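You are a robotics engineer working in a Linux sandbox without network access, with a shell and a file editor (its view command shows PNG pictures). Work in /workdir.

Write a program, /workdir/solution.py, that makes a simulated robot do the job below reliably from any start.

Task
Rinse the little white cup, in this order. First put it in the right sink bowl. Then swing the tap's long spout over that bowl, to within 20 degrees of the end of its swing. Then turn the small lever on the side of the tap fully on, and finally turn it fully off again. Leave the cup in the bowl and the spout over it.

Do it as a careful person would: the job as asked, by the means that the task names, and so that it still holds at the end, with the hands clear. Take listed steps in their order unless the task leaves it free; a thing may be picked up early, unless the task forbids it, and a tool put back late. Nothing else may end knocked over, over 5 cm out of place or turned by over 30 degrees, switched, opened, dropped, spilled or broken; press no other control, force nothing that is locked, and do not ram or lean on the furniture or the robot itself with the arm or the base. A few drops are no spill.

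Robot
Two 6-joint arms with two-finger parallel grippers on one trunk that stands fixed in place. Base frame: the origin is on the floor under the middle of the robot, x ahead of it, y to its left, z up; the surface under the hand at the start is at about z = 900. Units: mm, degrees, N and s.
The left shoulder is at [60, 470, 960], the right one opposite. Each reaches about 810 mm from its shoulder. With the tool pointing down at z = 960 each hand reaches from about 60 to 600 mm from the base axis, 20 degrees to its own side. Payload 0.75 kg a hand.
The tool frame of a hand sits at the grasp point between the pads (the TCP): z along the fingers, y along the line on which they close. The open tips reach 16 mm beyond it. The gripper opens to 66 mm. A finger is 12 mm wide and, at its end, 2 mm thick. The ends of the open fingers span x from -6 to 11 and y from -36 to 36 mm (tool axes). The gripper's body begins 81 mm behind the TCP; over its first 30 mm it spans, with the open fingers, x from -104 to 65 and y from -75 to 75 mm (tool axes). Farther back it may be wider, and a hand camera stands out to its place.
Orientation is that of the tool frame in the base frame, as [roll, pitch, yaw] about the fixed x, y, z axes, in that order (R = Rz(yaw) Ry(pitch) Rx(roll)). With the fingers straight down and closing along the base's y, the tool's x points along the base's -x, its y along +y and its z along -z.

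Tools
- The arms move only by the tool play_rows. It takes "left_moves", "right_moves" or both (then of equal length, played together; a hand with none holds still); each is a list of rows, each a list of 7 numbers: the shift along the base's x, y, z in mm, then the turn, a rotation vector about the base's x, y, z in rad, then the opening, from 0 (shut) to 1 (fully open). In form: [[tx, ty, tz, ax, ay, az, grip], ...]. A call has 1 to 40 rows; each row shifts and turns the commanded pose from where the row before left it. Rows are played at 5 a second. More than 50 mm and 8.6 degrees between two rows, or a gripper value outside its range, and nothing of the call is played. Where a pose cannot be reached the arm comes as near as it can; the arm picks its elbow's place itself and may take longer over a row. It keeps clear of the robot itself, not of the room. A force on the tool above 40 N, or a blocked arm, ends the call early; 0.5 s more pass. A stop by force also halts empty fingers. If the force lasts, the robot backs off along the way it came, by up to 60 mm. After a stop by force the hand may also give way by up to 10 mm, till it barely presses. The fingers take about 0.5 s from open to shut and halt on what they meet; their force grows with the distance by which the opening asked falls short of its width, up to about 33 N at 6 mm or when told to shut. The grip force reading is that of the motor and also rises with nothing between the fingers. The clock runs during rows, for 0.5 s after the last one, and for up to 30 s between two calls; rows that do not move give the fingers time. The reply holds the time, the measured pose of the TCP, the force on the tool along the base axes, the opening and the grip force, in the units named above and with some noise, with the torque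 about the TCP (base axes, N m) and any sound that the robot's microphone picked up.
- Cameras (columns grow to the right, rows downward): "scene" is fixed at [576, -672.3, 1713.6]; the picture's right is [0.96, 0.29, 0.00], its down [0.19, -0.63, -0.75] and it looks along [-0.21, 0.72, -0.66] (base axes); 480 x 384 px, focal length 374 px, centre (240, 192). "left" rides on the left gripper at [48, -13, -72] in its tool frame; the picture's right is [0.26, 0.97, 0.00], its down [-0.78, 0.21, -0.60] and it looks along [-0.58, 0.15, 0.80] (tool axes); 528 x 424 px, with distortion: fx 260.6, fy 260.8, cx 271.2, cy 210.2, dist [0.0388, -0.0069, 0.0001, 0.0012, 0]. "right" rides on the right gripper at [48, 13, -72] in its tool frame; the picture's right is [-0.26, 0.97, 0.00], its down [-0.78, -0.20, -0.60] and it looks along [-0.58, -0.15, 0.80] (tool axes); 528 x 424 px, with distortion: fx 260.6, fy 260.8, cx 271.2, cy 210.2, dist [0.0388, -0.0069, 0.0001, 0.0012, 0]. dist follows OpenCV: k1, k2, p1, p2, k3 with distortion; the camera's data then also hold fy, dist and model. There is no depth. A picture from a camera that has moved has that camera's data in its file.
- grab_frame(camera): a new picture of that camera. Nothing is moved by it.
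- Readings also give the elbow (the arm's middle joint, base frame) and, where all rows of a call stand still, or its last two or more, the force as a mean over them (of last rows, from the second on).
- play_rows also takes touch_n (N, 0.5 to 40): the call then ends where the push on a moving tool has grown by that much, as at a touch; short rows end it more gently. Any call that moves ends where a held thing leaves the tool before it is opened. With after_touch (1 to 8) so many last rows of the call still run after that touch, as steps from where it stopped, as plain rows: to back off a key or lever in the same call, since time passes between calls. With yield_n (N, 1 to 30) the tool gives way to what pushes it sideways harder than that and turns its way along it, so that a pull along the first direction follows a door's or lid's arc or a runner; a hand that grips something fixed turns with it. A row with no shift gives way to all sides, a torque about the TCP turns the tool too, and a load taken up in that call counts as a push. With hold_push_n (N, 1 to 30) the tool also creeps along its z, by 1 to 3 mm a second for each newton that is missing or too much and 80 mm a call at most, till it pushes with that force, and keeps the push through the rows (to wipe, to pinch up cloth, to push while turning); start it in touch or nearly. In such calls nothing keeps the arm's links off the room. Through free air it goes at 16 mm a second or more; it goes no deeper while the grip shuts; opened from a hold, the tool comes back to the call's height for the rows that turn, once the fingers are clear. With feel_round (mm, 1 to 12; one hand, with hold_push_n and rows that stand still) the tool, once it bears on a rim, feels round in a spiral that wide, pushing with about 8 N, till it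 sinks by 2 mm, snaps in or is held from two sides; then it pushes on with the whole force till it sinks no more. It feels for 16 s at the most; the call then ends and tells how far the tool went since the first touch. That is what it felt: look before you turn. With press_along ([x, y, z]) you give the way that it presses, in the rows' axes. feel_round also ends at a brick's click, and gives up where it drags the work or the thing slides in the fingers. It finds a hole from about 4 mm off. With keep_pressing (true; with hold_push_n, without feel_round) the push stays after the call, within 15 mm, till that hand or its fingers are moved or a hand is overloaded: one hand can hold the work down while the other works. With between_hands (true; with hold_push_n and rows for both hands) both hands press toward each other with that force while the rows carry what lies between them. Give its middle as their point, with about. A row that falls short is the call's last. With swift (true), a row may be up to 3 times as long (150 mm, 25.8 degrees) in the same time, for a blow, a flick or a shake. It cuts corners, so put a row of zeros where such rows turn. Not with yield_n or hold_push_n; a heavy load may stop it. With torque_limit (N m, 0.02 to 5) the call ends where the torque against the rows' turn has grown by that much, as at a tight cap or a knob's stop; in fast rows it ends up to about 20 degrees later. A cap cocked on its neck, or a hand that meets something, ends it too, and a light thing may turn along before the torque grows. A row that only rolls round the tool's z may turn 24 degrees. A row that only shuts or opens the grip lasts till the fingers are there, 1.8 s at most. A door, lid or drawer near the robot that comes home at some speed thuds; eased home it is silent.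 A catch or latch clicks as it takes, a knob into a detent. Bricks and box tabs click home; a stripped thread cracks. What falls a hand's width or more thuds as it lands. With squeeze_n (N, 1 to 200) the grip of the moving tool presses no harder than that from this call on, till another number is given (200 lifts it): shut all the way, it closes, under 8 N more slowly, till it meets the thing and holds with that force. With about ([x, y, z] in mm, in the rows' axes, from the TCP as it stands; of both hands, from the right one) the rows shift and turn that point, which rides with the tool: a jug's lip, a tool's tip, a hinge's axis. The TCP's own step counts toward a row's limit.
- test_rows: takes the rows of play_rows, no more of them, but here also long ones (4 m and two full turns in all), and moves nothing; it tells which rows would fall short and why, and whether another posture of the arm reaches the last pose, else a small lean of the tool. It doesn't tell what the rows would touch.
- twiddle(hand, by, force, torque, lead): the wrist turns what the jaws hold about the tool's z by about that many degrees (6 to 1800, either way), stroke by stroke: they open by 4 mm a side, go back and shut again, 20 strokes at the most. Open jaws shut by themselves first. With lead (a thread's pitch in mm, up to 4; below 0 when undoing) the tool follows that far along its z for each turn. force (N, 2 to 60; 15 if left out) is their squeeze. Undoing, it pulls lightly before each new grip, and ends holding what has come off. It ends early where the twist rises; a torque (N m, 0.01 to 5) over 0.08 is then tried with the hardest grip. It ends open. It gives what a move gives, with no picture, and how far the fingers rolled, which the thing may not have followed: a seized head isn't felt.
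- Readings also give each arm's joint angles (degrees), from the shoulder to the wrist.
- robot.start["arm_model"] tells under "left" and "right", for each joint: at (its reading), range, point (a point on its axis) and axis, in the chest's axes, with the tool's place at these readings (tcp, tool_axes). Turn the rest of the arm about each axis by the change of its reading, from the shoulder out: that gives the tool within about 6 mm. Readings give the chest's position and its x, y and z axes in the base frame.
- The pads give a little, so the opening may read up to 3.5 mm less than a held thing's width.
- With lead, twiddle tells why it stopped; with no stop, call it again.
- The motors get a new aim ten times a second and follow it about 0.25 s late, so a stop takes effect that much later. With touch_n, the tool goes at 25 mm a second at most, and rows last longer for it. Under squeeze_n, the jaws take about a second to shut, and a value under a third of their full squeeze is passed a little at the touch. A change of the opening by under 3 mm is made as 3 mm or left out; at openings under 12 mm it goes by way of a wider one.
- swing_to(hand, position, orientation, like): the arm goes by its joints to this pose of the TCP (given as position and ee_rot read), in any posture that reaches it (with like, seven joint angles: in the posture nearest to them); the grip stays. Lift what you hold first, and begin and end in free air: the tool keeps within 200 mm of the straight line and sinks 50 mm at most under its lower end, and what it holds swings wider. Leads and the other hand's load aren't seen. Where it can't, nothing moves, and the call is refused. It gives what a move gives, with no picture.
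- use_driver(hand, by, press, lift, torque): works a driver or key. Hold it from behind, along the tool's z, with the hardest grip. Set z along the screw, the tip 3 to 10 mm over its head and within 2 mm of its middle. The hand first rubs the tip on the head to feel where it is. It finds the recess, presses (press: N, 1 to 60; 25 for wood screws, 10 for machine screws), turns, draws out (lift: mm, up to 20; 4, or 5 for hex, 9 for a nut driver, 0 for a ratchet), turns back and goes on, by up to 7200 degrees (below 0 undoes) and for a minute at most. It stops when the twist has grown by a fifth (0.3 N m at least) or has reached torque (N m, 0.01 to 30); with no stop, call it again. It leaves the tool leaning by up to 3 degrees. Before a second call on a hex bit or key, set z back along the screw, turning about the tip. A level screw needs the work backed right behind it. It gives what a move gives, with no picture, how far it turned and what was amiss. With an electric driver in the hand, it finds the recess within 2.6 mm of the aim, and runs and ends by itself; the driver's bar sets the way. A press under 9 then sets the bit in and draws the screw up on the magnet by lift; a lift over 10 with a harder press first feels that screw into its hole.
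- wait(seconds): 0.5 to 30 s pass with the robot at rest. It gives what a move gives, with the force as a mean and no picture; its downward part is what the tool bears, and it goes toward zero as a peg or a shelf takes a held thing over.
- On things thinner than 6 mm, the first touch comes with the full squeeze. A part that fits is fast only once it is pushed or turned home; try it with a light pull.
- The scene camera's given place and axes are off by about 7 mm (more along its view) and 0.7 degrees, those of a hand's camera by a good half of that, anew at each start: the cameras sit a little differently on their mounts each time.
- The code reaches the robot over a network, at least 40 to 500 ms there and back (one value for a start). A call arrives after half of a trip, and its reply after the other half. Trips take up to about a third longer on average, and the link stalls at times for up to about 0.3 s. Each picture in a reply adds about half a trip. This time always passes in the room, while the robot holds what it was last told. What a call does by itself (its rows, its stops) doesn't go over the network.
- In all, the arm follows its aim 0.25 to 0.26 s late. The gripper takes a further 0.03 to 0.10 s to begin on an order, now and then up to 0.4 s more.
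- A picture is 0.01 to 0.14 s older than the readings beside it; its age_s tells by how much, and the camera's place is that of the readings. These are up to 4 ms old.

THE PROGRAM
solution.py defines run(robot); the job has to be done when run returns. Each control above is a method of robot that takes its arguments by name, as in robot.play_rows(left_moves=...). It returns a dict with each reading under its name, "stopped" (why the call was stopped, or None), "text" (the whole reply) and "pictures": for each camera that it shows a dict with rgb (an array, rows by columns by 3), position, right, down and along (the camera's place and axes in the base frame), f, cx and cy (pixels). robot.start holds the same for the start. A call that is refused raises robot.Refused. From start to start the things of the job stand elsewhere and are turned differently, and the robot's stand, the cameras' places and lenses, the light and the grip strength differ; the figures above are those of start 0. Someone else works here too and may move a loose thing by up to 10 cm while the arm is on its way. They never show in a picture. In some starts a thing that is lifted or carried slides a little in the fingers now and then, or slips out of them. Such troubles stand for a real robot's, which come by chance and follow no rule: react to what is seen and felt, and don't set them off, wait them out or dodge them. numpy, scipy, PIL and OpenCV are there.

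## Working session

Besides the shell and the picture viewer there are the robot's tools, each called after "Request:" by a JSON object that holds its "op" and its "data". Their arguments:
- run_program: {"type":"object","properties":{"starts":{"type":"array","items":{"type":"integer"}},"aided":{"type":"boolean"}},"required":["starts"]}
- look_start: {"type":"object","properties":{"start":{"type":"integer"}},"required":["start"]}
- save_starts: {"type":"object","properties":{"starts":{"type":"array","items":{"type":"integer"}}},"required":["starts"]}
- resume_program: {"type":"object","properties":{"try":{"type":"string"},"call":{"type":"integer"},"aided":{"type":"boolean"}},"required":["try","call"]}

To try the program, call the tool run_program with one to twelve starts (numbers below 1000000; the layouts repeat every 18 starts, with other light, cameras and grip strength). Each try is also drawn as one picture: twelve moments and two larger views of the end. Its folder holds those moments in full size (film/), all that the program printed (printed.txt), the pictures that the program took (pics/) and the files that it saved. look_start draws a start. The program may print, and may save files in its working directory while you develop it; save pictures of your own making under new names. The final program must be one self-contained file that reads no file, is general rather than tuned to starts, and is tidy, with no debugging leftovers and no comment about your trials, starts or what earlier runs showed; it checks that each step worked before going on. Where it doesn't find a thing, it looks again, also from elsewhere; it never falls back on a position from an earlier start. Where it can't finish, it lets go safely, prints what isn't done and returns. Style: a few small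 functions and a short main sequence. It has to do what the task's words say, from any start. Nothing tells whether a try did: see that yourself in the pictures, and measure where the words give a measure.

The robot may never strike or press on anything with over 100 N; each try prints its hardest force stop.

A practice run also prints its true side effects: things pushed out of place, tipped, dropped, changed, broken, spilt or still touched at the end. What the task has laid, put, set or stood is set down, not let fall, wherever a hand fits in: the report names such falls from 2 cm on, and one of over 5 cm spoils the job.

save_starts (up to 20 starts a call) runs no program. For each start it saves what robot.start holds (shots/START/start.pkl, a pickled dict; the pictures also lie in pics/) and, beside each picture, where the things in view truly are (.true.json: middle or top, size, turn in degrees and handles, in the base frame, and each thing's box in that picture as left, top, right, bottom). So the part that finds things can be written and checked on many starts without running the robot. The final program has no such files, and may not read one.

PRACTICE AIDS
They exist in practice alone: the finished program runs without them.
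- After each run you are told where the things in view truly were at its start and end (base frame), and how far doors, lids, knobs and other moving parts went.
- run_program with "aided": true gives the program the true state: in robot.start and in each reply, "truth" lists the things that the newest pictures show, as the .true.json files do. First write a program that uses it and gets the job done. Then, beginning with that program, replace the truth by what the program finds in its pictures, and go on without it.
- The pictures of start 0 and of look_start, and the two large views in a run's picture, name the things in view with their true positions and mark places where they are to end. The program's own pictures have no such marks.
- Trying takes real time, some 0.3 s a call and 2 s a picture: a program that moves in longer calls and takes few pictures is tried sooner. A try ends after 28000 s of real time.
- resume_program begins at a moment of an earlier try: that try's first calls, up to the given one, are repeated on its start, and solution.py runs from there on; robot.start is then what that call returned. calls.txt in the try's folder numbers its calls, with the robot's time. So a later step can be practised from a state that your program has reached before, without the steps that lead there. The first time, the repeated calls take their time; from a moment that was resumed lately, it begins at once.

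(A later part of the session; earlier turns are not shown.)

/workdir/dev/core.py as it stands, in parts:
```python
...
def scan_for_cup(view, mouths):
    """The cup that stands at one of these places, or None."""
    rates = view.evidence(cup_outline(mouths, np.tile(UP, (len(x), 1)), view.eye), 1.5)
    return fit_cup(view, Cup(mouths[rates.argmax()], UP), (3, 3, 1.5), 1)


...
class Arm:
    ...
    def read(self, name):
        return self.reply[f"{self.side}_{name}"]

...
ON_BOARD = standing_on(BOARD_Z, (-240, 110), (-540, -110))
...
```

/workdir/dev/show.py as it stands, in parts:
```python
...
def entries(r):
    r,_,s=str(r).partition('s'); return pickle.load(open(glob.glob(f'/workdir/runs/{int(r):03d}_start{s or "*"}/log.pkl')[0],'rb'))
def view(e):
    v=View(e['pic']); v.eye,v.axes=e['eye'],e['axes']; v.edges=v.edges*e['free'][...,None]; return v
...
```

Request:
{"op": "run_program", "data": {"starts": [26,27,28,29,30,31,32,33]}}

```text
start 26: the program ran to its end; ended at 21 s after 11 calls; force stops 0; side effects: none; picture: runs/015_start26/film.png
truly, at the start (base frame, mm): kahawa cup middle [410.0, -275.0, 927.0], turned -38.0 degrees; sink right top [490.0, 55.0, 754.0], turned -90.0 degrees; sink swivel spout middle [630.0, 241.0, 1136.0], turned to -10.0 degrees (shut -50.0, open 50.0); sink tap lever middle [695.0, 181.0, 969.0], turned to 0.0 degrees (shut 0.0, open 50.0); microwave door middle [379.0, -595.0, 1021.0], turned to 0.0 degrees (shut 0.0, open 100.0); tea glass middle [340.0, -386.0, 943.0], turned -90.0 degrees; microwave power middle [231.0, -721.0, 1040.0], turned to 100.0 degrees (shut 0.0, open 100.0); microwave timer middle [231.0, -721.0, 965.0], turned to 0.0 degrees (shut 0.0, open 180.0); microwave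 middle [457.0, -723.0, 1017.0], turned -134.0 degrees; sandwich maker plug middle [240.0, 783.0, 921.0], turned 142.0 degrees; white plate middle [688.0, -375.0, 1168.0], turned 0.0 degrees; white plate middle [688.0, -341.0, 1168.0], turned 0.0 degrees; white plate middle [688.0, -307.0, 1168.0], turned 0.0 degrees; white plate middle [688.0, -273.0, 1168.0], turned 0.0 degrees; dish rack middle [686.0, -290.0, 1054.0], turned -90.0 degrees; vacuum flask middle [543.0, 806.0, 1011.0], turned -30.0 degrees
truly, at the end (base frame, mm): kahawa cup middle [410.0, -275.0, 927.0], turned -38.0 degrees; sink right top [490.0, 55.0, 754.0], turned -90.0 degrees; sink swivel spout middle [630.0, 241.0, 1136.0], turned to -10.0 degrees (shut -50.0, open 50.0); sink tap lever middle [695.0, 181.0, 969.0], turned to 0.0 degrees (shut 0.0, open 50.0); tea glass middle [340.0, -386.0, 943.0], turned -90.0 degrees; microwave door middle [379.0, -595.0, 1021.0], turned to 0.0 degrees (shut 0.0, open 100.0); sandwich maker plug middle [240.0, 783.0, 921.0], turned 142.0 degrees; dish rack middle [686.0, -290.0, 1054.0], turned -90.0 degrees; white plate middle [688.0, -273.0, 1168.0], turned 0.0 degrees; white plate middle [688.0, -307.0, 1168.0], turned 0.0 degrees; white plate middle [688.0, -239.0, 1168.0], turned 0.0 degrees; white plate middle [688.0, -341.0, 1168.0], turned 0.0 degrees; white plate middle [688.0, -375.0, 1168.0], turned 0.0 degrees; vacuum flask middle [543.0, 806.0, 1011.0], turned -30.0 degrees
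truly, parts that move: sink swivel spout turns from -50 (shut) to 50 (open) degrees: -10 at the start, -10 to -10 on the way, -10 at the end; sink tap lever turns from 0 (shut) to 50 (open) degrees: 0 at the start, 0 to 0 on the way, 0 at the end; microwave door turns from 0 (shut) to 100 (open) degrees: 0 at the start, 0 to 0 on the way, 0 at the end; microwave power turns from 0 (shut) to 100 (open) degrees: 100 at the start, 100 to 100 on the way, 100 at the end; microwave timer turns from 0 (shut) to 180 (open) degrees: 0 at the start, 0 to 0 on the way, 0 at the end

start 27: the program ran to its end; ended at 19 s after 11 calls; force stops 0; side effects: none; picture: runs/015_start27/film.png
truly, at the start (base frame, mm): kahawa cup middle [445.0, -220.0, 927.0], turned 171.0 degrees; sink right top [540.0, 55.0, 754.0], turned -90.0 degrees; sink swivel spout middle [680.0, 241.0, 1136.0], turned to -10.0 degrees (shut -50.0, open 50.0); sink tap lever middle [745.0, 181.0, 969.0], turned to 0.0 degrees (shut 0.0, open 50.0); microwave door middle [429.0, -595.0, 1021.0], turned to 0.0 degrees (shut 0.0, open 100.0); microwave power middle [281.0, -721.0, 1040.0], turned to 100.0 degrees (shut 0.0, open 100.0); microwave timer middle [281.0, -721.0, 965.0], turned to 0.0 degrees (shut 0.0, open 180.0); tea glass middle [533.0, -280.0, 943.0], turned -90.0 degrees; microwave middle [507.0, -723.0, 1017.0], turned -134.0 degrees; sandwich maker plug middle [290.0, 783.0, 921.0], turned 142.0 degrees; white plate middle [738.0, -375.0, 1168.0], turned 0.0 degrees
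truly, at the end (base frame, mm): kahawa cup middle [445.0, -220.0, 927.0], turned 171.0 degrees; sink right top [540.0, 55.0, 754.0], turned -90.0 degrees; sink swivel spout middle [680.0, 241.0, 1136.0], turned to -10.0 degrees (shut -50.0, open 50.0); sink tap lever middle [745.0, 181.0, 969.0], turned to 0.0 degrees (shut 0.0, open 50.0); tea glass middle [533.0, -280.0, 943.0], turned -90.0 degrees; microwave door middle [429.0, -595.0, 1021.0], turned to 0.0 degrees (shut 0.0, open 100.0); sandwich maker plug middle [290.0, 783.0, 921.0], turned 142.0 degrees; dish rack middle [736.0, -290.0, 1054.0], turned -90.0 degrees; white plate middle [738.0, -273.0, 1168.0], turned 0.0 degrees; white plate middle [738.0, -239.0, 1168.0], turned 0.0 degrees; white plate middle [738.0, -307.0, 1168.0], turned 0.0 degrees; white plate middle [738.0, -341.0, 1168.0], turned 0.0 degrees; white plate middle [738.0, -375.0, 1168.0], turned 0.0 degrees
truly, parts that move: sink swivel spout turns from -50 (shut) to 50 (open) degrees: -10 at the start, -10 to -10 on the way, -10 at the end; sink tap lever turns from 0 (shut) to 50 (open) degrees: 0 at the start, 0 to 0 on the way, 0 at the end; microwave door turns from 0 (shut) to 100 (open) degrees: 0 at the start, 0 to 0 on the way, 0 at the end; microwave power turns from 0 (shut) to 100 (open) degrees: 100 at the start, 100 to 100 on the way, 100 at the end; microwave timer turns from 0 (shut) to 180 (open) degrees: 0 at the start, 0 to 0 on the way, 0 at the end

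start 28: the program ran to its end; ended at 17 s after 11 calls; force stops 0; side effects: none; picture: runs/015_start28/film.png
truly, at the start (base frame, mm): kahawa cup middle [431.0, -211.0, 927.0], turned -75.0 degrees; sink right top [490.0, 55.0, 754.0], turned -90.0 degrees; sink swivel spout middle [630.0, 241.0, 1136.0], turned to -10.0 degrees (shut -50.0, open 50.0); sink tap lever middle [695.0, 181.0, 969.0], turned to 0.0 degrees (shut 0.0, open 50.0); microwave door middle [379.0, -595.0, 1021.0], turned to 0.0 degrees (shut 0.0, open 100.0); tea glass middle [340.0, -351.0, 943.0], turned -90.0 degrees; microwave timer middle [231.0, -721.0, 965.0], turned to 0.0 degrees (shut 0.0, open 180.0); microwave middle [457.0, -723.0, 1017.0], turned -134.0 degrees; sandwich maker plug middle [240.0, 783.0, 921.0], turned 142.0 degrees; white plate middle [688.0, -375.0, 1168.0], turned 0.0 degrees; white plate middle [688.0, -341.0, 1168.0], turned 0.0 degrees; flask stopper middle [528.0, 815.0, 1142.0], turned -30.0 degrees; white plate middle [688.0, -307.0, 1168.0], turned 0.0 degrees; white plate middle [688.0, -273.0, 1168.0], turned 0.0 degrees; dish rack middle [686.0, -290.0, 1054.0], turned -90.0 degrees; vacuum flask middle [543.0, 806.0, 1011.0], turned -30.0 degrees
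truly, at the end (base frame, mm): kahawa cup middle [431.0, -211.0, 927.0], turned -75.0 degrees; sink right top [490.0, 55.0, 754.0], turned -90.0 degrees; sink swivel spout middle [630.0, 241.0, 1136.0], turned to -10.0 degrees (shut -50.0, open 50.0); sink tap lever middle [695.0, 181.0, 969.0], turned to 0.0 degrees (shut 0.0, open 50.0); tea glass middle [340.0, -351.0, 943.0], turned -90.0 degrees; microwave door middle [379.0, -595.0, 1021.0], turned to 0.0 degrees (shut 0.0, open 100.0); sandwich maker plug middle [240.0, 783.0, 921.0], turned 142.0 degrees; dish rack middle [686.0, -290.0, 1054.0], turned -90.0 degrees; flask stopper middle [528.0, 815.0, 1142.0], turned -30.0 degrees; white plate middle [688.0, -273.0, 1168.0], turned 0.0 degrees; white plate middle [688.0, -239.0, 1168.0], turned 0.0 degrees; white plate middle [688.0, -307.0, 1168.0], turned 0.0 degrees; white plate middle [688.0, -341.0, 1168.0], turned 0.0 degrees; white plate middle [688.0, -375.0, 1168.0], turned 0.0 degrees; vacuum flask middle [543.0, 806.0, 1011.0], turned -30.0 degrees
truly, parts that move: sink swivel spout turns from -50 (shut) to 50 (open) degrees: -10 at the start, -10 to -10 on the way, -10 at the end; sink tap lever turns from 0 (shut) to 50 (open) degrees: 0 at the start, 0 to 0 on the way, 0 at the end; microwave door turns from 0 (shut) to 100 (open) degrees: 0 at the start, 0 to 0 on the way, 0 at the end; microwave timer turns from 0 (shut) to 180 (open) degrees: 0 at the start, 0 to 0 on the way, 0 at the end

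start 29: the program ran to its end; ended at 18 s after 11 calls; force stops 0; side effects: none; picture: runs/015_start29/film.png
truly, at the start (base frame, mm): kahawa cup middle [342.0, -172.0, 927.0], turned -44.0 degrees; sink right top [490.0, 55.0, 754.0], turned -90.0 degrees; sink swivel spout middle [630.0, 241.0, 1136.0], turned to -10.0 degrees (shut -50.0, open 50.0); sink tap lever middle [695.0, 181.0, 969.0], turned to 0.0 degrees (shut 0.0, open 50.0); microwave door middle [379.0, -595.0, 1021.0], turned to 0.0 degrees (shut 0.0, open 100.0); tea glass middle [340.0, -376.0, 943.0], turned -90.0 degrees; microwave timer middle [231.0, -721.0, 965.0], turned to 0.0 degrees (shut 0.0, open 180.0); microwave middle [457.0, -723.0, 1017.0], turned -134.0 degrees; sandwich maker plug middle [240.0, 783.0, 921.0], turned 142.0 degrees; white plate middle [688.0, -375.0, 1168.0], turned 0.0 degrees; white plate middle [688.0, -341.0, 1168.0], turned 0.0 degrees; flask stopper middle [528.0, 815.0, 1142.0], turned -30.0 degrees; white plate middle [688.0, -307.0, 1168.0], turned 0.0 degrees; white plate middle [688.0, -273.0, 1168.0], turned 0.0 degrees; dish rack middle [686.0, -290.0, 1054.0], turned -90.0 degrees; vacuum flask middle [543.0, 806.0, 1011.0], turned -30.0 degrees
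truly, at the end (base frame, mm): kahawa cup middle [342.0, -172.0, 927.0], turned -44.0 degrees; sink right top [490.0, 55.0, 754.0], turned -90.0 degrees; sink swivel spout middle [630.0, 241.0, 1136.0], turned to -10.0 degrees (shut -50.0, open 50.0); sink tap lever middle [695.0, 181.0, 969.0], turned to 0.0 degrees (shut 0.0, open 50.0); tea glass middle [340.0, -376.0, 943.0], turned -90.0 degrees; microwave door middle [379.0, -595.0, 1021.0], turned to 0.0 degrees (shut 0.0, open 100.0); sandwich maker plug middle [240.0, 783.0, 921.0], turned 142.0 degrees; dish rack middle [686.0, -290.0, 1054.0], turned -90.0 degrees; white plate middle [688.0, -273.0, 1168.0], turned 0.0 degrees; white plate middle [688.0, -239.0, 1168.0], turned 0.0 degrees; white plate middle [688.0, -307.0, 1168.0], turned 0.0 degrees; flask stopper middle [528.0, 815.0, 1142.0], turned -30.0 degrees; white plate middle [688.0, -341.0, 1168.0], turned 0.0 degrees; white plate middle [688.0, -375.0, 1168.0], turned 0.0 degrees; vacuum flask middle [543.0, 806.0, 1011.0], turned -30.0 degrees
truly, parts that move: sink swivel spout turns from -50 (shut) to 50 (open) degrees: -10 at the start, -10 to -10 on the way, -10 at the end; sink tap lever turns from 0 (shut) to 50 (open) degrees: 0 at the start, 0 to 0 on the way, 0 at the end; microwave door turns from 0 (shut) to 100 (open) degrees: 0 at the start, 0 to 0 on the way, 0 at the end; microwave timer turns from 0 (shut) to 180 (open) degrees: 0 at the start, 0 to 0 on the way, 0 at the end

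start 30: the program ran to its end; ended at 17 s after 11 calls; force stops 0; side effects: none; picture: runs/015_start30/film.png
truly, at the start (base frame, mm): kahawa cup middle [394.0, -178.0, 927.0], turned 5.0 degrees; sink right top [490.0, 55.0, 754.0], turned -90.0 degrees; sink swivel spout middle [630.0, 241.0, 1136.0], turned to -10.0 degrees (shut -50.0, open 50.0); sink tap lever middle [695.0, 181.0, 969.0], turned to 0.0 degrees (shut 0.0, open 50.0); microwave door middle [379.0, -595.0, 1021.0], turned to 0.0 degrees (shut 0.0, open 100.0); microwave timer middle [231.0, -721.0, 965.0], turned to 0.0 degrees (shut 0.0, open 180.0); microwave middle [457.0, -723.0, 1017.0], turned -134.0 degrees; sandwich maker plug middle [240.0, 783.0, 921.0], turned 142.0 degrees; white plate middle [688.0, -375.0, 1168.0], turned 0.0 degrees; white plate middle [688.0, -341.0, 1168.0], turned 0.0 degrees; flask stopper middle [528.0, 815.0, 1142.0], turned -30.0 degrees; white plate middle [688.0, -307.0, 1168.0], turned 0.0 degrees; white plate middle [688.0, -273.0, 1168.0], turned 0.0 degrees; dish rack middle [686.0, -290.0, 1054.0], turned -90.0 degrees; vacuum flask middle [543.0, 806.0, 1011.0], turned -30.0 degrees
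truly, at the end (base frame, mm): kahawa cup middle [394.0, -178.0, 927.0], turned 5.0 degrees; sink right top [490.0, 55.0, 754.0], turned -90.0 degrees; sink swivel spout middle [630.0, 241.0, 1136.0], turned to -10.0 degrees (shut -50.0, open 50.0); sink tap lever middle [695.0, 181.0, 969.0], turned to 0.0 degrees (shut 0.0, open 50.0); tea glass middle [434.0, -280.0, 943.0], turned -90.0 degrees; microwave door middle [379.0, -595.0, 1021.0], turned to 0.0 degrees (shut 0.0, open 100.0); sandwich maker plug middle [240.0, 783.0, 921.0], turned 142.0 degrees; dish rack middle [686.0, -290.0, 1054.0], turned -90.0 degrees; white plate middle [688.0, -273.0, 1168.0], turned 0.0 degrees; white plate middle [688.0, -239.0, 1168.0], turned 0.0 degrees; white plate middle [688.0, -307.0, 1168.0], turned 0.0 degrees; flask stopper middle [528.0, 815.0, 1142.0], turned -30.0 degrees; white plate middle [688.0, -341.0, 1168.0], turned 0.0 degrees; white plate middle [688.0, -375.0, 1168.0], turned 0.0 degrees; vacuum flask middle [543.0, 806.0, 1011.0], turned -30.0 degrees
truly, parts that move: sink swivel spout turns from -50 (shut) to 50 (open) degrees: -10 at the start, -10 to -10 on the way, -10 at the end; sink tap lever turns from 0 (shut) to 50 (open) degrees: 0 at the start, 0 to 0 on the way, 0 at the end; microwave door turns from 0 (shut) to 100 (open) degrees: 0 at the start, 0 to 0 on the way, 0 at the end; microwave timer turns from 0 (shut) to 180 (open) degrees: 0 at the start, 0 to 0 on the way, 0 at the end

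start 31: the program ran to its end; ended at 20 s after 11 calls; force stops 0; side effects: none; picture: runs/015_start31/film.png
truly, at the start (base frame, mm): kahawa cup middle [488.0, -137.0, 927.0], turned -125.0 degrees; sink right top [540.0, 105.0, 754.0], turned -90.0 degrees; sink swivel spout middle [680.0, 291.0, 1136.0], turned to -10.0 degrees (shut -50.0, open 50.0); sink tap lever middle [745.0, 231.0, 969.0], turned to 0.0 degrees (shut 0.0, open 50.0); microwave door middle [429.0, -545.0, 1021.0], turned to 0.0 degrees (shut 0.0, open 100.0); microwave power middle [281.0, -671.0, 1040.0], turned to 100.0 degrees (shut 0.0, open 100.0); microwave timer middle [281.0, -671.0, 965.0], turned to 0.0 degrees (shut 0.0, open 180.0); microwave middle [507.0, -673.0, 1017.0], turned -134.0 degrees; sandwich maker socket switch middle [150.0, 684.0, 891.0], turned to 40.0 degrees (shut 0.0, open 40.0); tea glass middle [577.0, -230.0, 943.0], turned -90.0 degrees; sandwich maker plug middle [290.0, 833.0, 921.0], turned 142.0 degrees
truly, at the end (base frame, mm): kahawa cup middle [488.0, -137.0, 927.0], turned -125.0 degrees; sink right top [540.0, 105.0, 754.0], turned -90.0 degrees; sink swivel spout middle [680.0, 291.0, 1136.0], turned to -10.0 degrees (shut -50.0, open 50.0); sink tap lever middle [745.0, 231.0, 969.0], turned to 0.0 degrees (shut 0.0, open 50.0); tea glass middle [577.0, -230.0, 943.0], turned -90.0 degrees; microwave door middle [429.0, -545.0, 1021.0], turned to 0.0 degrees (shut 0.0, open 100.0); sandwich maker socket switch middle [150.0, 684.0, 891.0], turned to 40.0 degrees (shut 0.0, open 40.0); dish rack middle [736.0, -240.0, 1054.0], turned -90.0 degrees; white plate middle [738.0, -223.0, 1168.0], turned 0.0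 degrees; white plate middle [738.0, -189.0, 1168.0], turned 0.0 degrees; white plate middle [738.0, -257.0, 1168.0], turned 0.0 degrees; white plate middle [738.0, -291.0, 1168.0], turned 0.0 degrees; sandwich maker plug middle [290.0, 833.0, 921.0], turned 142.0 degrees; white plate middle [738.0, -325.0, 1168.0], turned 0.0 degrees
truly, parts that move: sink swivel spout turns from -50 (shut) to 50 (open) degrees: -10 at the start, -10 to -10 on the way, -10 at the end; sink tap lever turns from 0 (shut) to 50 (open) degrees: 0 at the start, 0 to 0 on the way, 0 at the end; microwave door turns from 0 (shut) to 100 (open) degrees: 0 at the start, 0 to 0 on the way, 0 at the end; microwave power turns from 0 (shut) to 100 (open) degrees: 100 at the start, 100 to 100 on the way, 100 at the end; microwave timer turns from 0 (shut) to 180 (open) degrees: 0 at the start, 0 to 0 on the way, 0 at the end; sandwich maker socket switch turns from 0 (shut) to 40 (open) degrees: 40 at the start, 40 to 40 on the way, 40 at the end

start 32: the program ran to its end; ended at 17 s after 11 calls; force stops 0; side effects: none; picture: runs/015_start32/film.png
truly, at the start (base frame, mm): kahawa cup middle [322.0, -242.0, 927.0], turned -173.0 degrees; sink right top [490.0, 55.0, 754.0], turned -90.0 degrees; sink swivel spout middle [630.0, 241.0, 1136.0], turned to -10.0 degrees (shut -50.0, open 50.0); sink tap lever middle [695.0, 181.0, 969.0], turned to 0.0 degrees (shut 0.0, open 50.0); microwave door middle [379.0, -595.0, 1021.0], turned to 0.0 degrees (shut 0.0, open 100.0); microwave power middle [231.0, -721.0, 1040.0], turned to 100.0 degrees (shut 0.0, open 100.0); tea glass middle [405.0, -280.0, 943.0], turned -90.0 degrees; microwave timer middle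 [231.0, -721.0, 965.0], turned to 0.0 degrees (shut 0.0, open 180.0); microwave middle [457.0, -723.0, 1017.0], turned -134.0 degrees; sandwich maker plug middle [240.0, 783.0, 921.0], turned 142.0 degrees; white plate middle [688.0, -375.0, 1168.0], turned 0.0 degrees; white plate middle [688.0, -341.0, 1168.0], turned 0.0 degrees; flask stopper middle [528.0, 815.0, 1142.0], turned -30.0 degrees; white plate middle [688.0, -307.0, 1168.0], turned 0.0 degrees; white plate middle [688.0, -273.0, 1168.0], turned 0.0 degrees; dish rack middle [686.0, -290.0, 1054.0], turned -90.0 degrees
truly, at the end (base frame, mm): kahawa cup middle [322.0, -242.0, 927.0], turned -173.0 degrees; sink right top [490.0, 55.0, 754.0], turned -90.0 degrees; sink swivel spout middle [630.0, 241.0, 1136.0], turned to -10.0 degrees (shut -50.0, open 50.0); sink tap lever middle [695.0, 181.0, 969.0], turned to 0.0 degrees (shut 0.0, open 50.0); tea glass middle [405.0, -280.0, 943.0], turned -90.0 degrees; microwave door middle [379.0, -595.0, 1021.0], turned to 0.0 degrees (shut 0.0, open 100.0); sandwich maker plug middle [240.0, 783.0, 921.0], turned 142.0 degrees; flask stopper middle [528.0, 815.0, 1142.0], turned -30.0 degrees; dish rack middle [686.0, -290.0, 1054.0], turned -90.0 degrees; white plate middle [688.0, -273.0, 1168.0], turned 0.0 degrees; white plate middle [688.0, -239.0, 1168.0], turned 0.0 degrees; white plate middle [688.0, -307.0, 1168.0], turned 0.0 degrees; white plate middle [688.0, -341.0, 1168.0], turned 0.0 degrees; white plate middle [688.0, -375.0, 1168.0], turned 0.0 degrees; vacuum flask middle [543.0, 806.0, 1011.0], turned -30.0 degrees
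truly, parts that move: sink swivel spout turns from -50 (shut) to 50 (open) degrees: -10 at the start, -10 to -10 on the way, -10 at the end; sink tap lever turns from 0 (shut) to 50 (open) degrees: 0 at the start, 0 to 0 on the way, 0 at the end; microwave door turns from 0 (shut) to 100 (open) degrees: 0 at the start, 0 to 0 on the way, 0 at the end; microwave power turns from 0 (shut) to 100 (open) degrees: 100 at the start, 100 to 100 on the way, 100 at the end; microwave timer turns from 0 (shut) to 180 (open) degrees: 0 at the start, 0 to 0 on the way, 0 at the end

start 33: the program ran to its end; ended at 20 s after 11 calls; force stops 0; side effects: none; picture: runs/015_start33/film.png
truly, at the start (base frame, mm): kahawa cup middle [521.0, -256.0, 927.0], turned -71.0 degrees; sink right top [540.0, 55.0, 754.0], turned -90.0 degrees; sink swivel spout middle [680.0, 241.0, 1136.0], turned to -10.0 degrees (shut -50.0, open 50.0); sink tap lever middle [745.0, 181.0, 969.0], turned to 0.0 degrees (shut 0.0, open 50.0); microwave door middle [429.0, -595.0, 1021.0], turned to 0.0 degrees (shut 0.0, open 100.0); tea glass middle [390.0, -344.0, 943.0], turned -90.0 degrees; microwave power middle [281.0, -721.0, 1040.0], turned to 100.0 degrees (shut 0.0, open 100.0); microwave timer middle [281.0, -721.0, 965.0], turned to 0.0 degrees (shut 0.0, open 180.0); microwave middle [507.0, -723.0, 1017.0], turned -134.0 degrees; sandwich maker plug middle [290.0, 783.0, 921.0], turned 142.0 degrees; flask stopper middle [578.0, 815.0, 1142.0], turned -30.0 degrees; white plate middle [738.0, -375.0, 1168.0], turned 0.0 degrees
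truly, at the end (base frame, mm): kahawa cup middle [521.0, -256.0, 927.0], turned -71.0 degrees; sink right top [540.0, 55.0, 754.0], turned -90.0 degrees; sink swivel spout middle [680.0, 241.0, 1136.0], turned to -10.0 degrees (shut -50.0, open 50.0); sink tap lever middle [745.0, 181.0, 969.0], turned to 0.0 degrees (shut 0.0, open 50.0); tea glass middle [390.0, -344.0, 943.0], turned -90.0 degrees; microwave door middle [429.0, -595.0, 1021.0], turned to 0.0 degrees (shut 0.0, open 100.0); sandwich maker plug middle [290.0, 783.0, 921.0], turned 142.0 degrees; dish rack middle [736.0, -290.0, 1054.0], turned -90.0 degrees; white plate middle [738.0, -273.0, 1168.0], turned 0.0 degrees; white plate middle [738.0, -239.0, 1168.0], turned 0.0 degrees; white plate middle [738.0, -307.0, 1168.0], turned 0.0 degrees; white plate middle [738.0, -341.0, 1168.0], turned 0.0 degrees; white plate middle [738.0, -375.0, 1168.0], turned 0.0 degrees; flask stopper middle [578.0, 815.0, 1142.0], turned -30.0 degrees
truly, parts that move: sink swivel spout turns from -50 (shut) to 50 (open) degrees: -10 at the start, -10 to -10 on the way, -10 at the end; sink tap lever turns from 0 (shut) to 50 (open) degrees: 0 at the start, 0 to 0 on the way, 0 at the end; microwave door turns from 0 (shut) to 100 (open) degrees: 0 at the start, 0 to 0 on the way, 0 at the end; microwave power turns from 0 (shut) to 100 (open) degrees: 100 at the start, 100 to 100 on the way, 100 at the end; microwave timer turns from 0 (shut) to 180 (open) degrees: 0 at the start, 0 to 0 on the way, 0 at the end
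```

```bash
cd /workdir; dev/q 15 | cut -c1-190
```

```text
== 015_start26 r[ 1.3 -0.9 0.9] pitch 30
Traceback (most recent call last):
  File "/workdir/dev/q", line 8, in <module>
    print(' loc',*[q(l) for l in L if l.startswith('locate')],'| cup',*[('n' if 'NONE' in l else '')+q(l) for l in L if l.startswith('cup')])
                                                                                                     ~^^^
  File "/workdir/dev/q", line 7, in <lambda>
    q=lambda l:re.search(r' q -?0?\.?(\d+)',l).group(1)
               ^^^^^^^^^^^^^^^^^^^^^^^^^^^^^^^^^^^^^
AttributeError: 'NoneType' object has no attribute 'group'
```

```bash
cd /workdir; W=220 dev/p 15 26 | grep -v '^ File\|\^\^' | tail -22
```

```text
 #3 r t7 [-132 -157 1098] e[0 1 -2] s588 F3 w66 g0 J[0 111 -6] 
locate #5 ([19 -3 -1] R[-2.1 -2. -1.4]) q 0.63 
mount right [1.3 -0.9 0.9]
 #6 r t12 [1 -26 990] e[0 1 -3] s589 F12 w66 g0 J[-4 66 -8] 
locate #7 ([20 3 -3] R[-1.2 -1.6 -0.4]) q 0.61 
pitch 30
 #8 r t16 [-214 -319 1109] e[1 1 -1] s425 F14 w66 g0 J[-4 86 24] 
locate #9 ([24 -10 1] R[-1.8 -1.4 -0.7]) q 0.59 
 #10 r t20 [-211 -332 1112] e[0 0 -2] s424 F12 w66 g0 J[-4 86 24] 
 #11 r t21 [-212 -332 1112] e[0 0 0] s424 F7 w66 g0 J[-4 86 24] 
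Traceback (most recent call last):
NameError: name 'x' is not defined
```

```bash
cd /workdir/dev; sed -i 's/(len(x), 1)), view.eye), 1.5)/(len(mouths), 1)), view.eye), 1.5)/' core.py; cat > lint.py <<'E'
import dis,builtins,core,types,re
src=open('core.py').read(); used=set()
def walk(c):
    for i in dis.get_instructions(c):
        if i.opname in('LOAD_GLOBAL','LOAD_NAME','LOAD_ATTR','LOAD_METHOD'): used.add(i.argval)
        if i.opname=='LOAD_GLOBAL' and not hasattr(core,i.argval) and not hasattr(builtins,i.argval): print('UNDEFINED',i.argval,'in',c.co_name)
    for k in c.co_consts:
        if isinstance(k,types.CodeType): walk(k)
walk(compile(src,'core','exec'))
print('unused:',[n for o in(core,core.Arm,core.View,core.Scene) for n in vars(o) if n not in used and not n.startswith('__')],'lines',src.count('\n'),'longest',max(map(len,src.split('\n'))))
E
python lint.py; python - <<'E'
from show import *
import time
e=[e for e in entries('9s15') if e['n']==10][0]; t=time.time(); print(scan_for_cup(view(e),ON_BOARD),time.time()-t)
E
cat core.py wrap.py > ../solution.py
```

```text
unused: ['run'] lines 680 longest 115
Cup(mouth=array([ -18.13806881, -310.14448581,  952.65307844]), axis=array([ 0.01234163, -0.007464  ,  0.99989598])) 0.7211182117462158
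```

Request:
{"op": "run_program", "data": {"starts": [26]}}

```text
start 26: the program ran to its end; ended at 231 s after 117 calls; force stops 0; side effects: none; picture: runs/016_start26/film.png
truly, at the start (base frame, mm): kahawa cup middle [410.0, -275.0, 927.0], turned -38.0 degrees; sink right top [490.0, 55.0, 754.0], turned -90.0 degrees; sink swivel spout middle [630.0, 241.0, 1136.0], turned to -10.0 degrees (shut -50.0, open 50.0); sink tap lever middle [695.0, 181.0, 969.0], turned to 0.0 degrees (shut 0.0, open 50.0); microwave door middle [379.0, -595.0, 1021.0], turned to 0.0 degrees (shut 0.0, open 100.0); tea glass middle [340.0, -386.0, 943.0], turned -90.0 degrees; microwave power middle [231.0, -721.0, 1040.0], turned to 100.0 degrees (shut 0.0, open 100.0); microwave timer middle [231.0, -721.0, 965.0], turned to 0.0 degrees (shut 0.0, open 180.0); microwave middle [457.0, -723.0, 1017.0], turned -134.0 degrees; sandwich maker plug middle [240.0, 783.0, 921.0], turned 142.0 degrees; white plate middle [688.0, -375.0, 1168.0], turned 0.0 degrees; white plate middle [688.0, -341.0, 1168.0], turned 0.0 degrees; white plate middle [688.0, -307.0, 1168.0], turned 0.0 degrees; white plate middle [688.0, -273.0, 1168.0], turned 0.0 degrees; dish rack middle [686.0, -290.0, 1054.0], turned -90.0 degrees; vacuum flask middle [543.0, 806.0, 1011.0], turned -30.0 degrees
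truly, at the end (base frame, mm): kahawa cup middle [514.0, 31.0, 778.0], turned 16.0 degrees; sink right top [490.0, 55.0, 754.0], turned -90.0 degrees; sink swivel spout middle [652.0, 181.0, 1136.0], turned to 48.5 degrees (shut -50.0, open 50.0); sink tap lever middle [695.0, 181.0, 969.0], turned to -0.0 degrees (shut 0.0, open 50.0); microwave door middle [379.0, -595.0, 1021.0], turned to 0.0 degrees (shut 0.0, open 100.0); tea glass middle [340.0, -386.0, 943.0], turned -90.0 degrees; microwave power middle [231.0, -721.0, 1040.0], turned to 100.0 degrees (shut 0.0, open 100.0); microwave timer middle [231.0, -721.0, 965.0], turned to 0.0 degrees (shut 0.0, open 180.0); microwave middle [457.0, -723.0, 1017.0], turned -134.0 degrees; white plate middle [688.0, -375.0, 1168.0], turned 0.0 degrees; white plate middle [688.0, -341.0, 1168.0], turned 0.0 degrees; white plate middle [688.0, -307.0, 1168.0], turned 0.0 degrees; white plate middle [688.0, -273.0, 1168.0], turned 0.0 degrees
truly, parts that move: sink swivel spout turns from -50 (shut) to 50 (open) degrees: -10 at the start, -10 to 48.5 on the way, 48.5 at the end; sink tap lever turns from 0 (shut) to 50 (open) degrees: 0 at the start, 0 to 50 on the way, -0 at the end; microwave door turns from 0 (shut) to 100 (open) degrees: 0 at the start, 0 to 0 on the way, 0 at the end; microwave power turns from 0 (shut) to 100 (open) degrees: 100 at the start, 100 to 100 on the way, 100 at the end; microwave timer turns from 0 (shut) to 180 (open) degrees: 0 at the start, 0 to 0 on the way, 0 at the end
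```

```bash
cd /workdir; dev/q 16 | cut -c1-190
```

```text
== 016_start26 r[ 1.1 -0.8 0.9] l[ 9.5 -1.9 -11. ] pitch 30
 loc 64 60 57 64 72 68 65 65 70 69 56 54 66 60 55 65 67 61 52 66 67 | cup 61 67 58 57 65 69 58 50
  S-10.5 (57 60 45) S48.5 (26 50 41) L0.5 (52 45 00) L47.5 (53 38 12) L50.0 (52 41 11) L50.0 (50 40 11) L0.0 (52 44 00) S48.5 (62 49 37)
```

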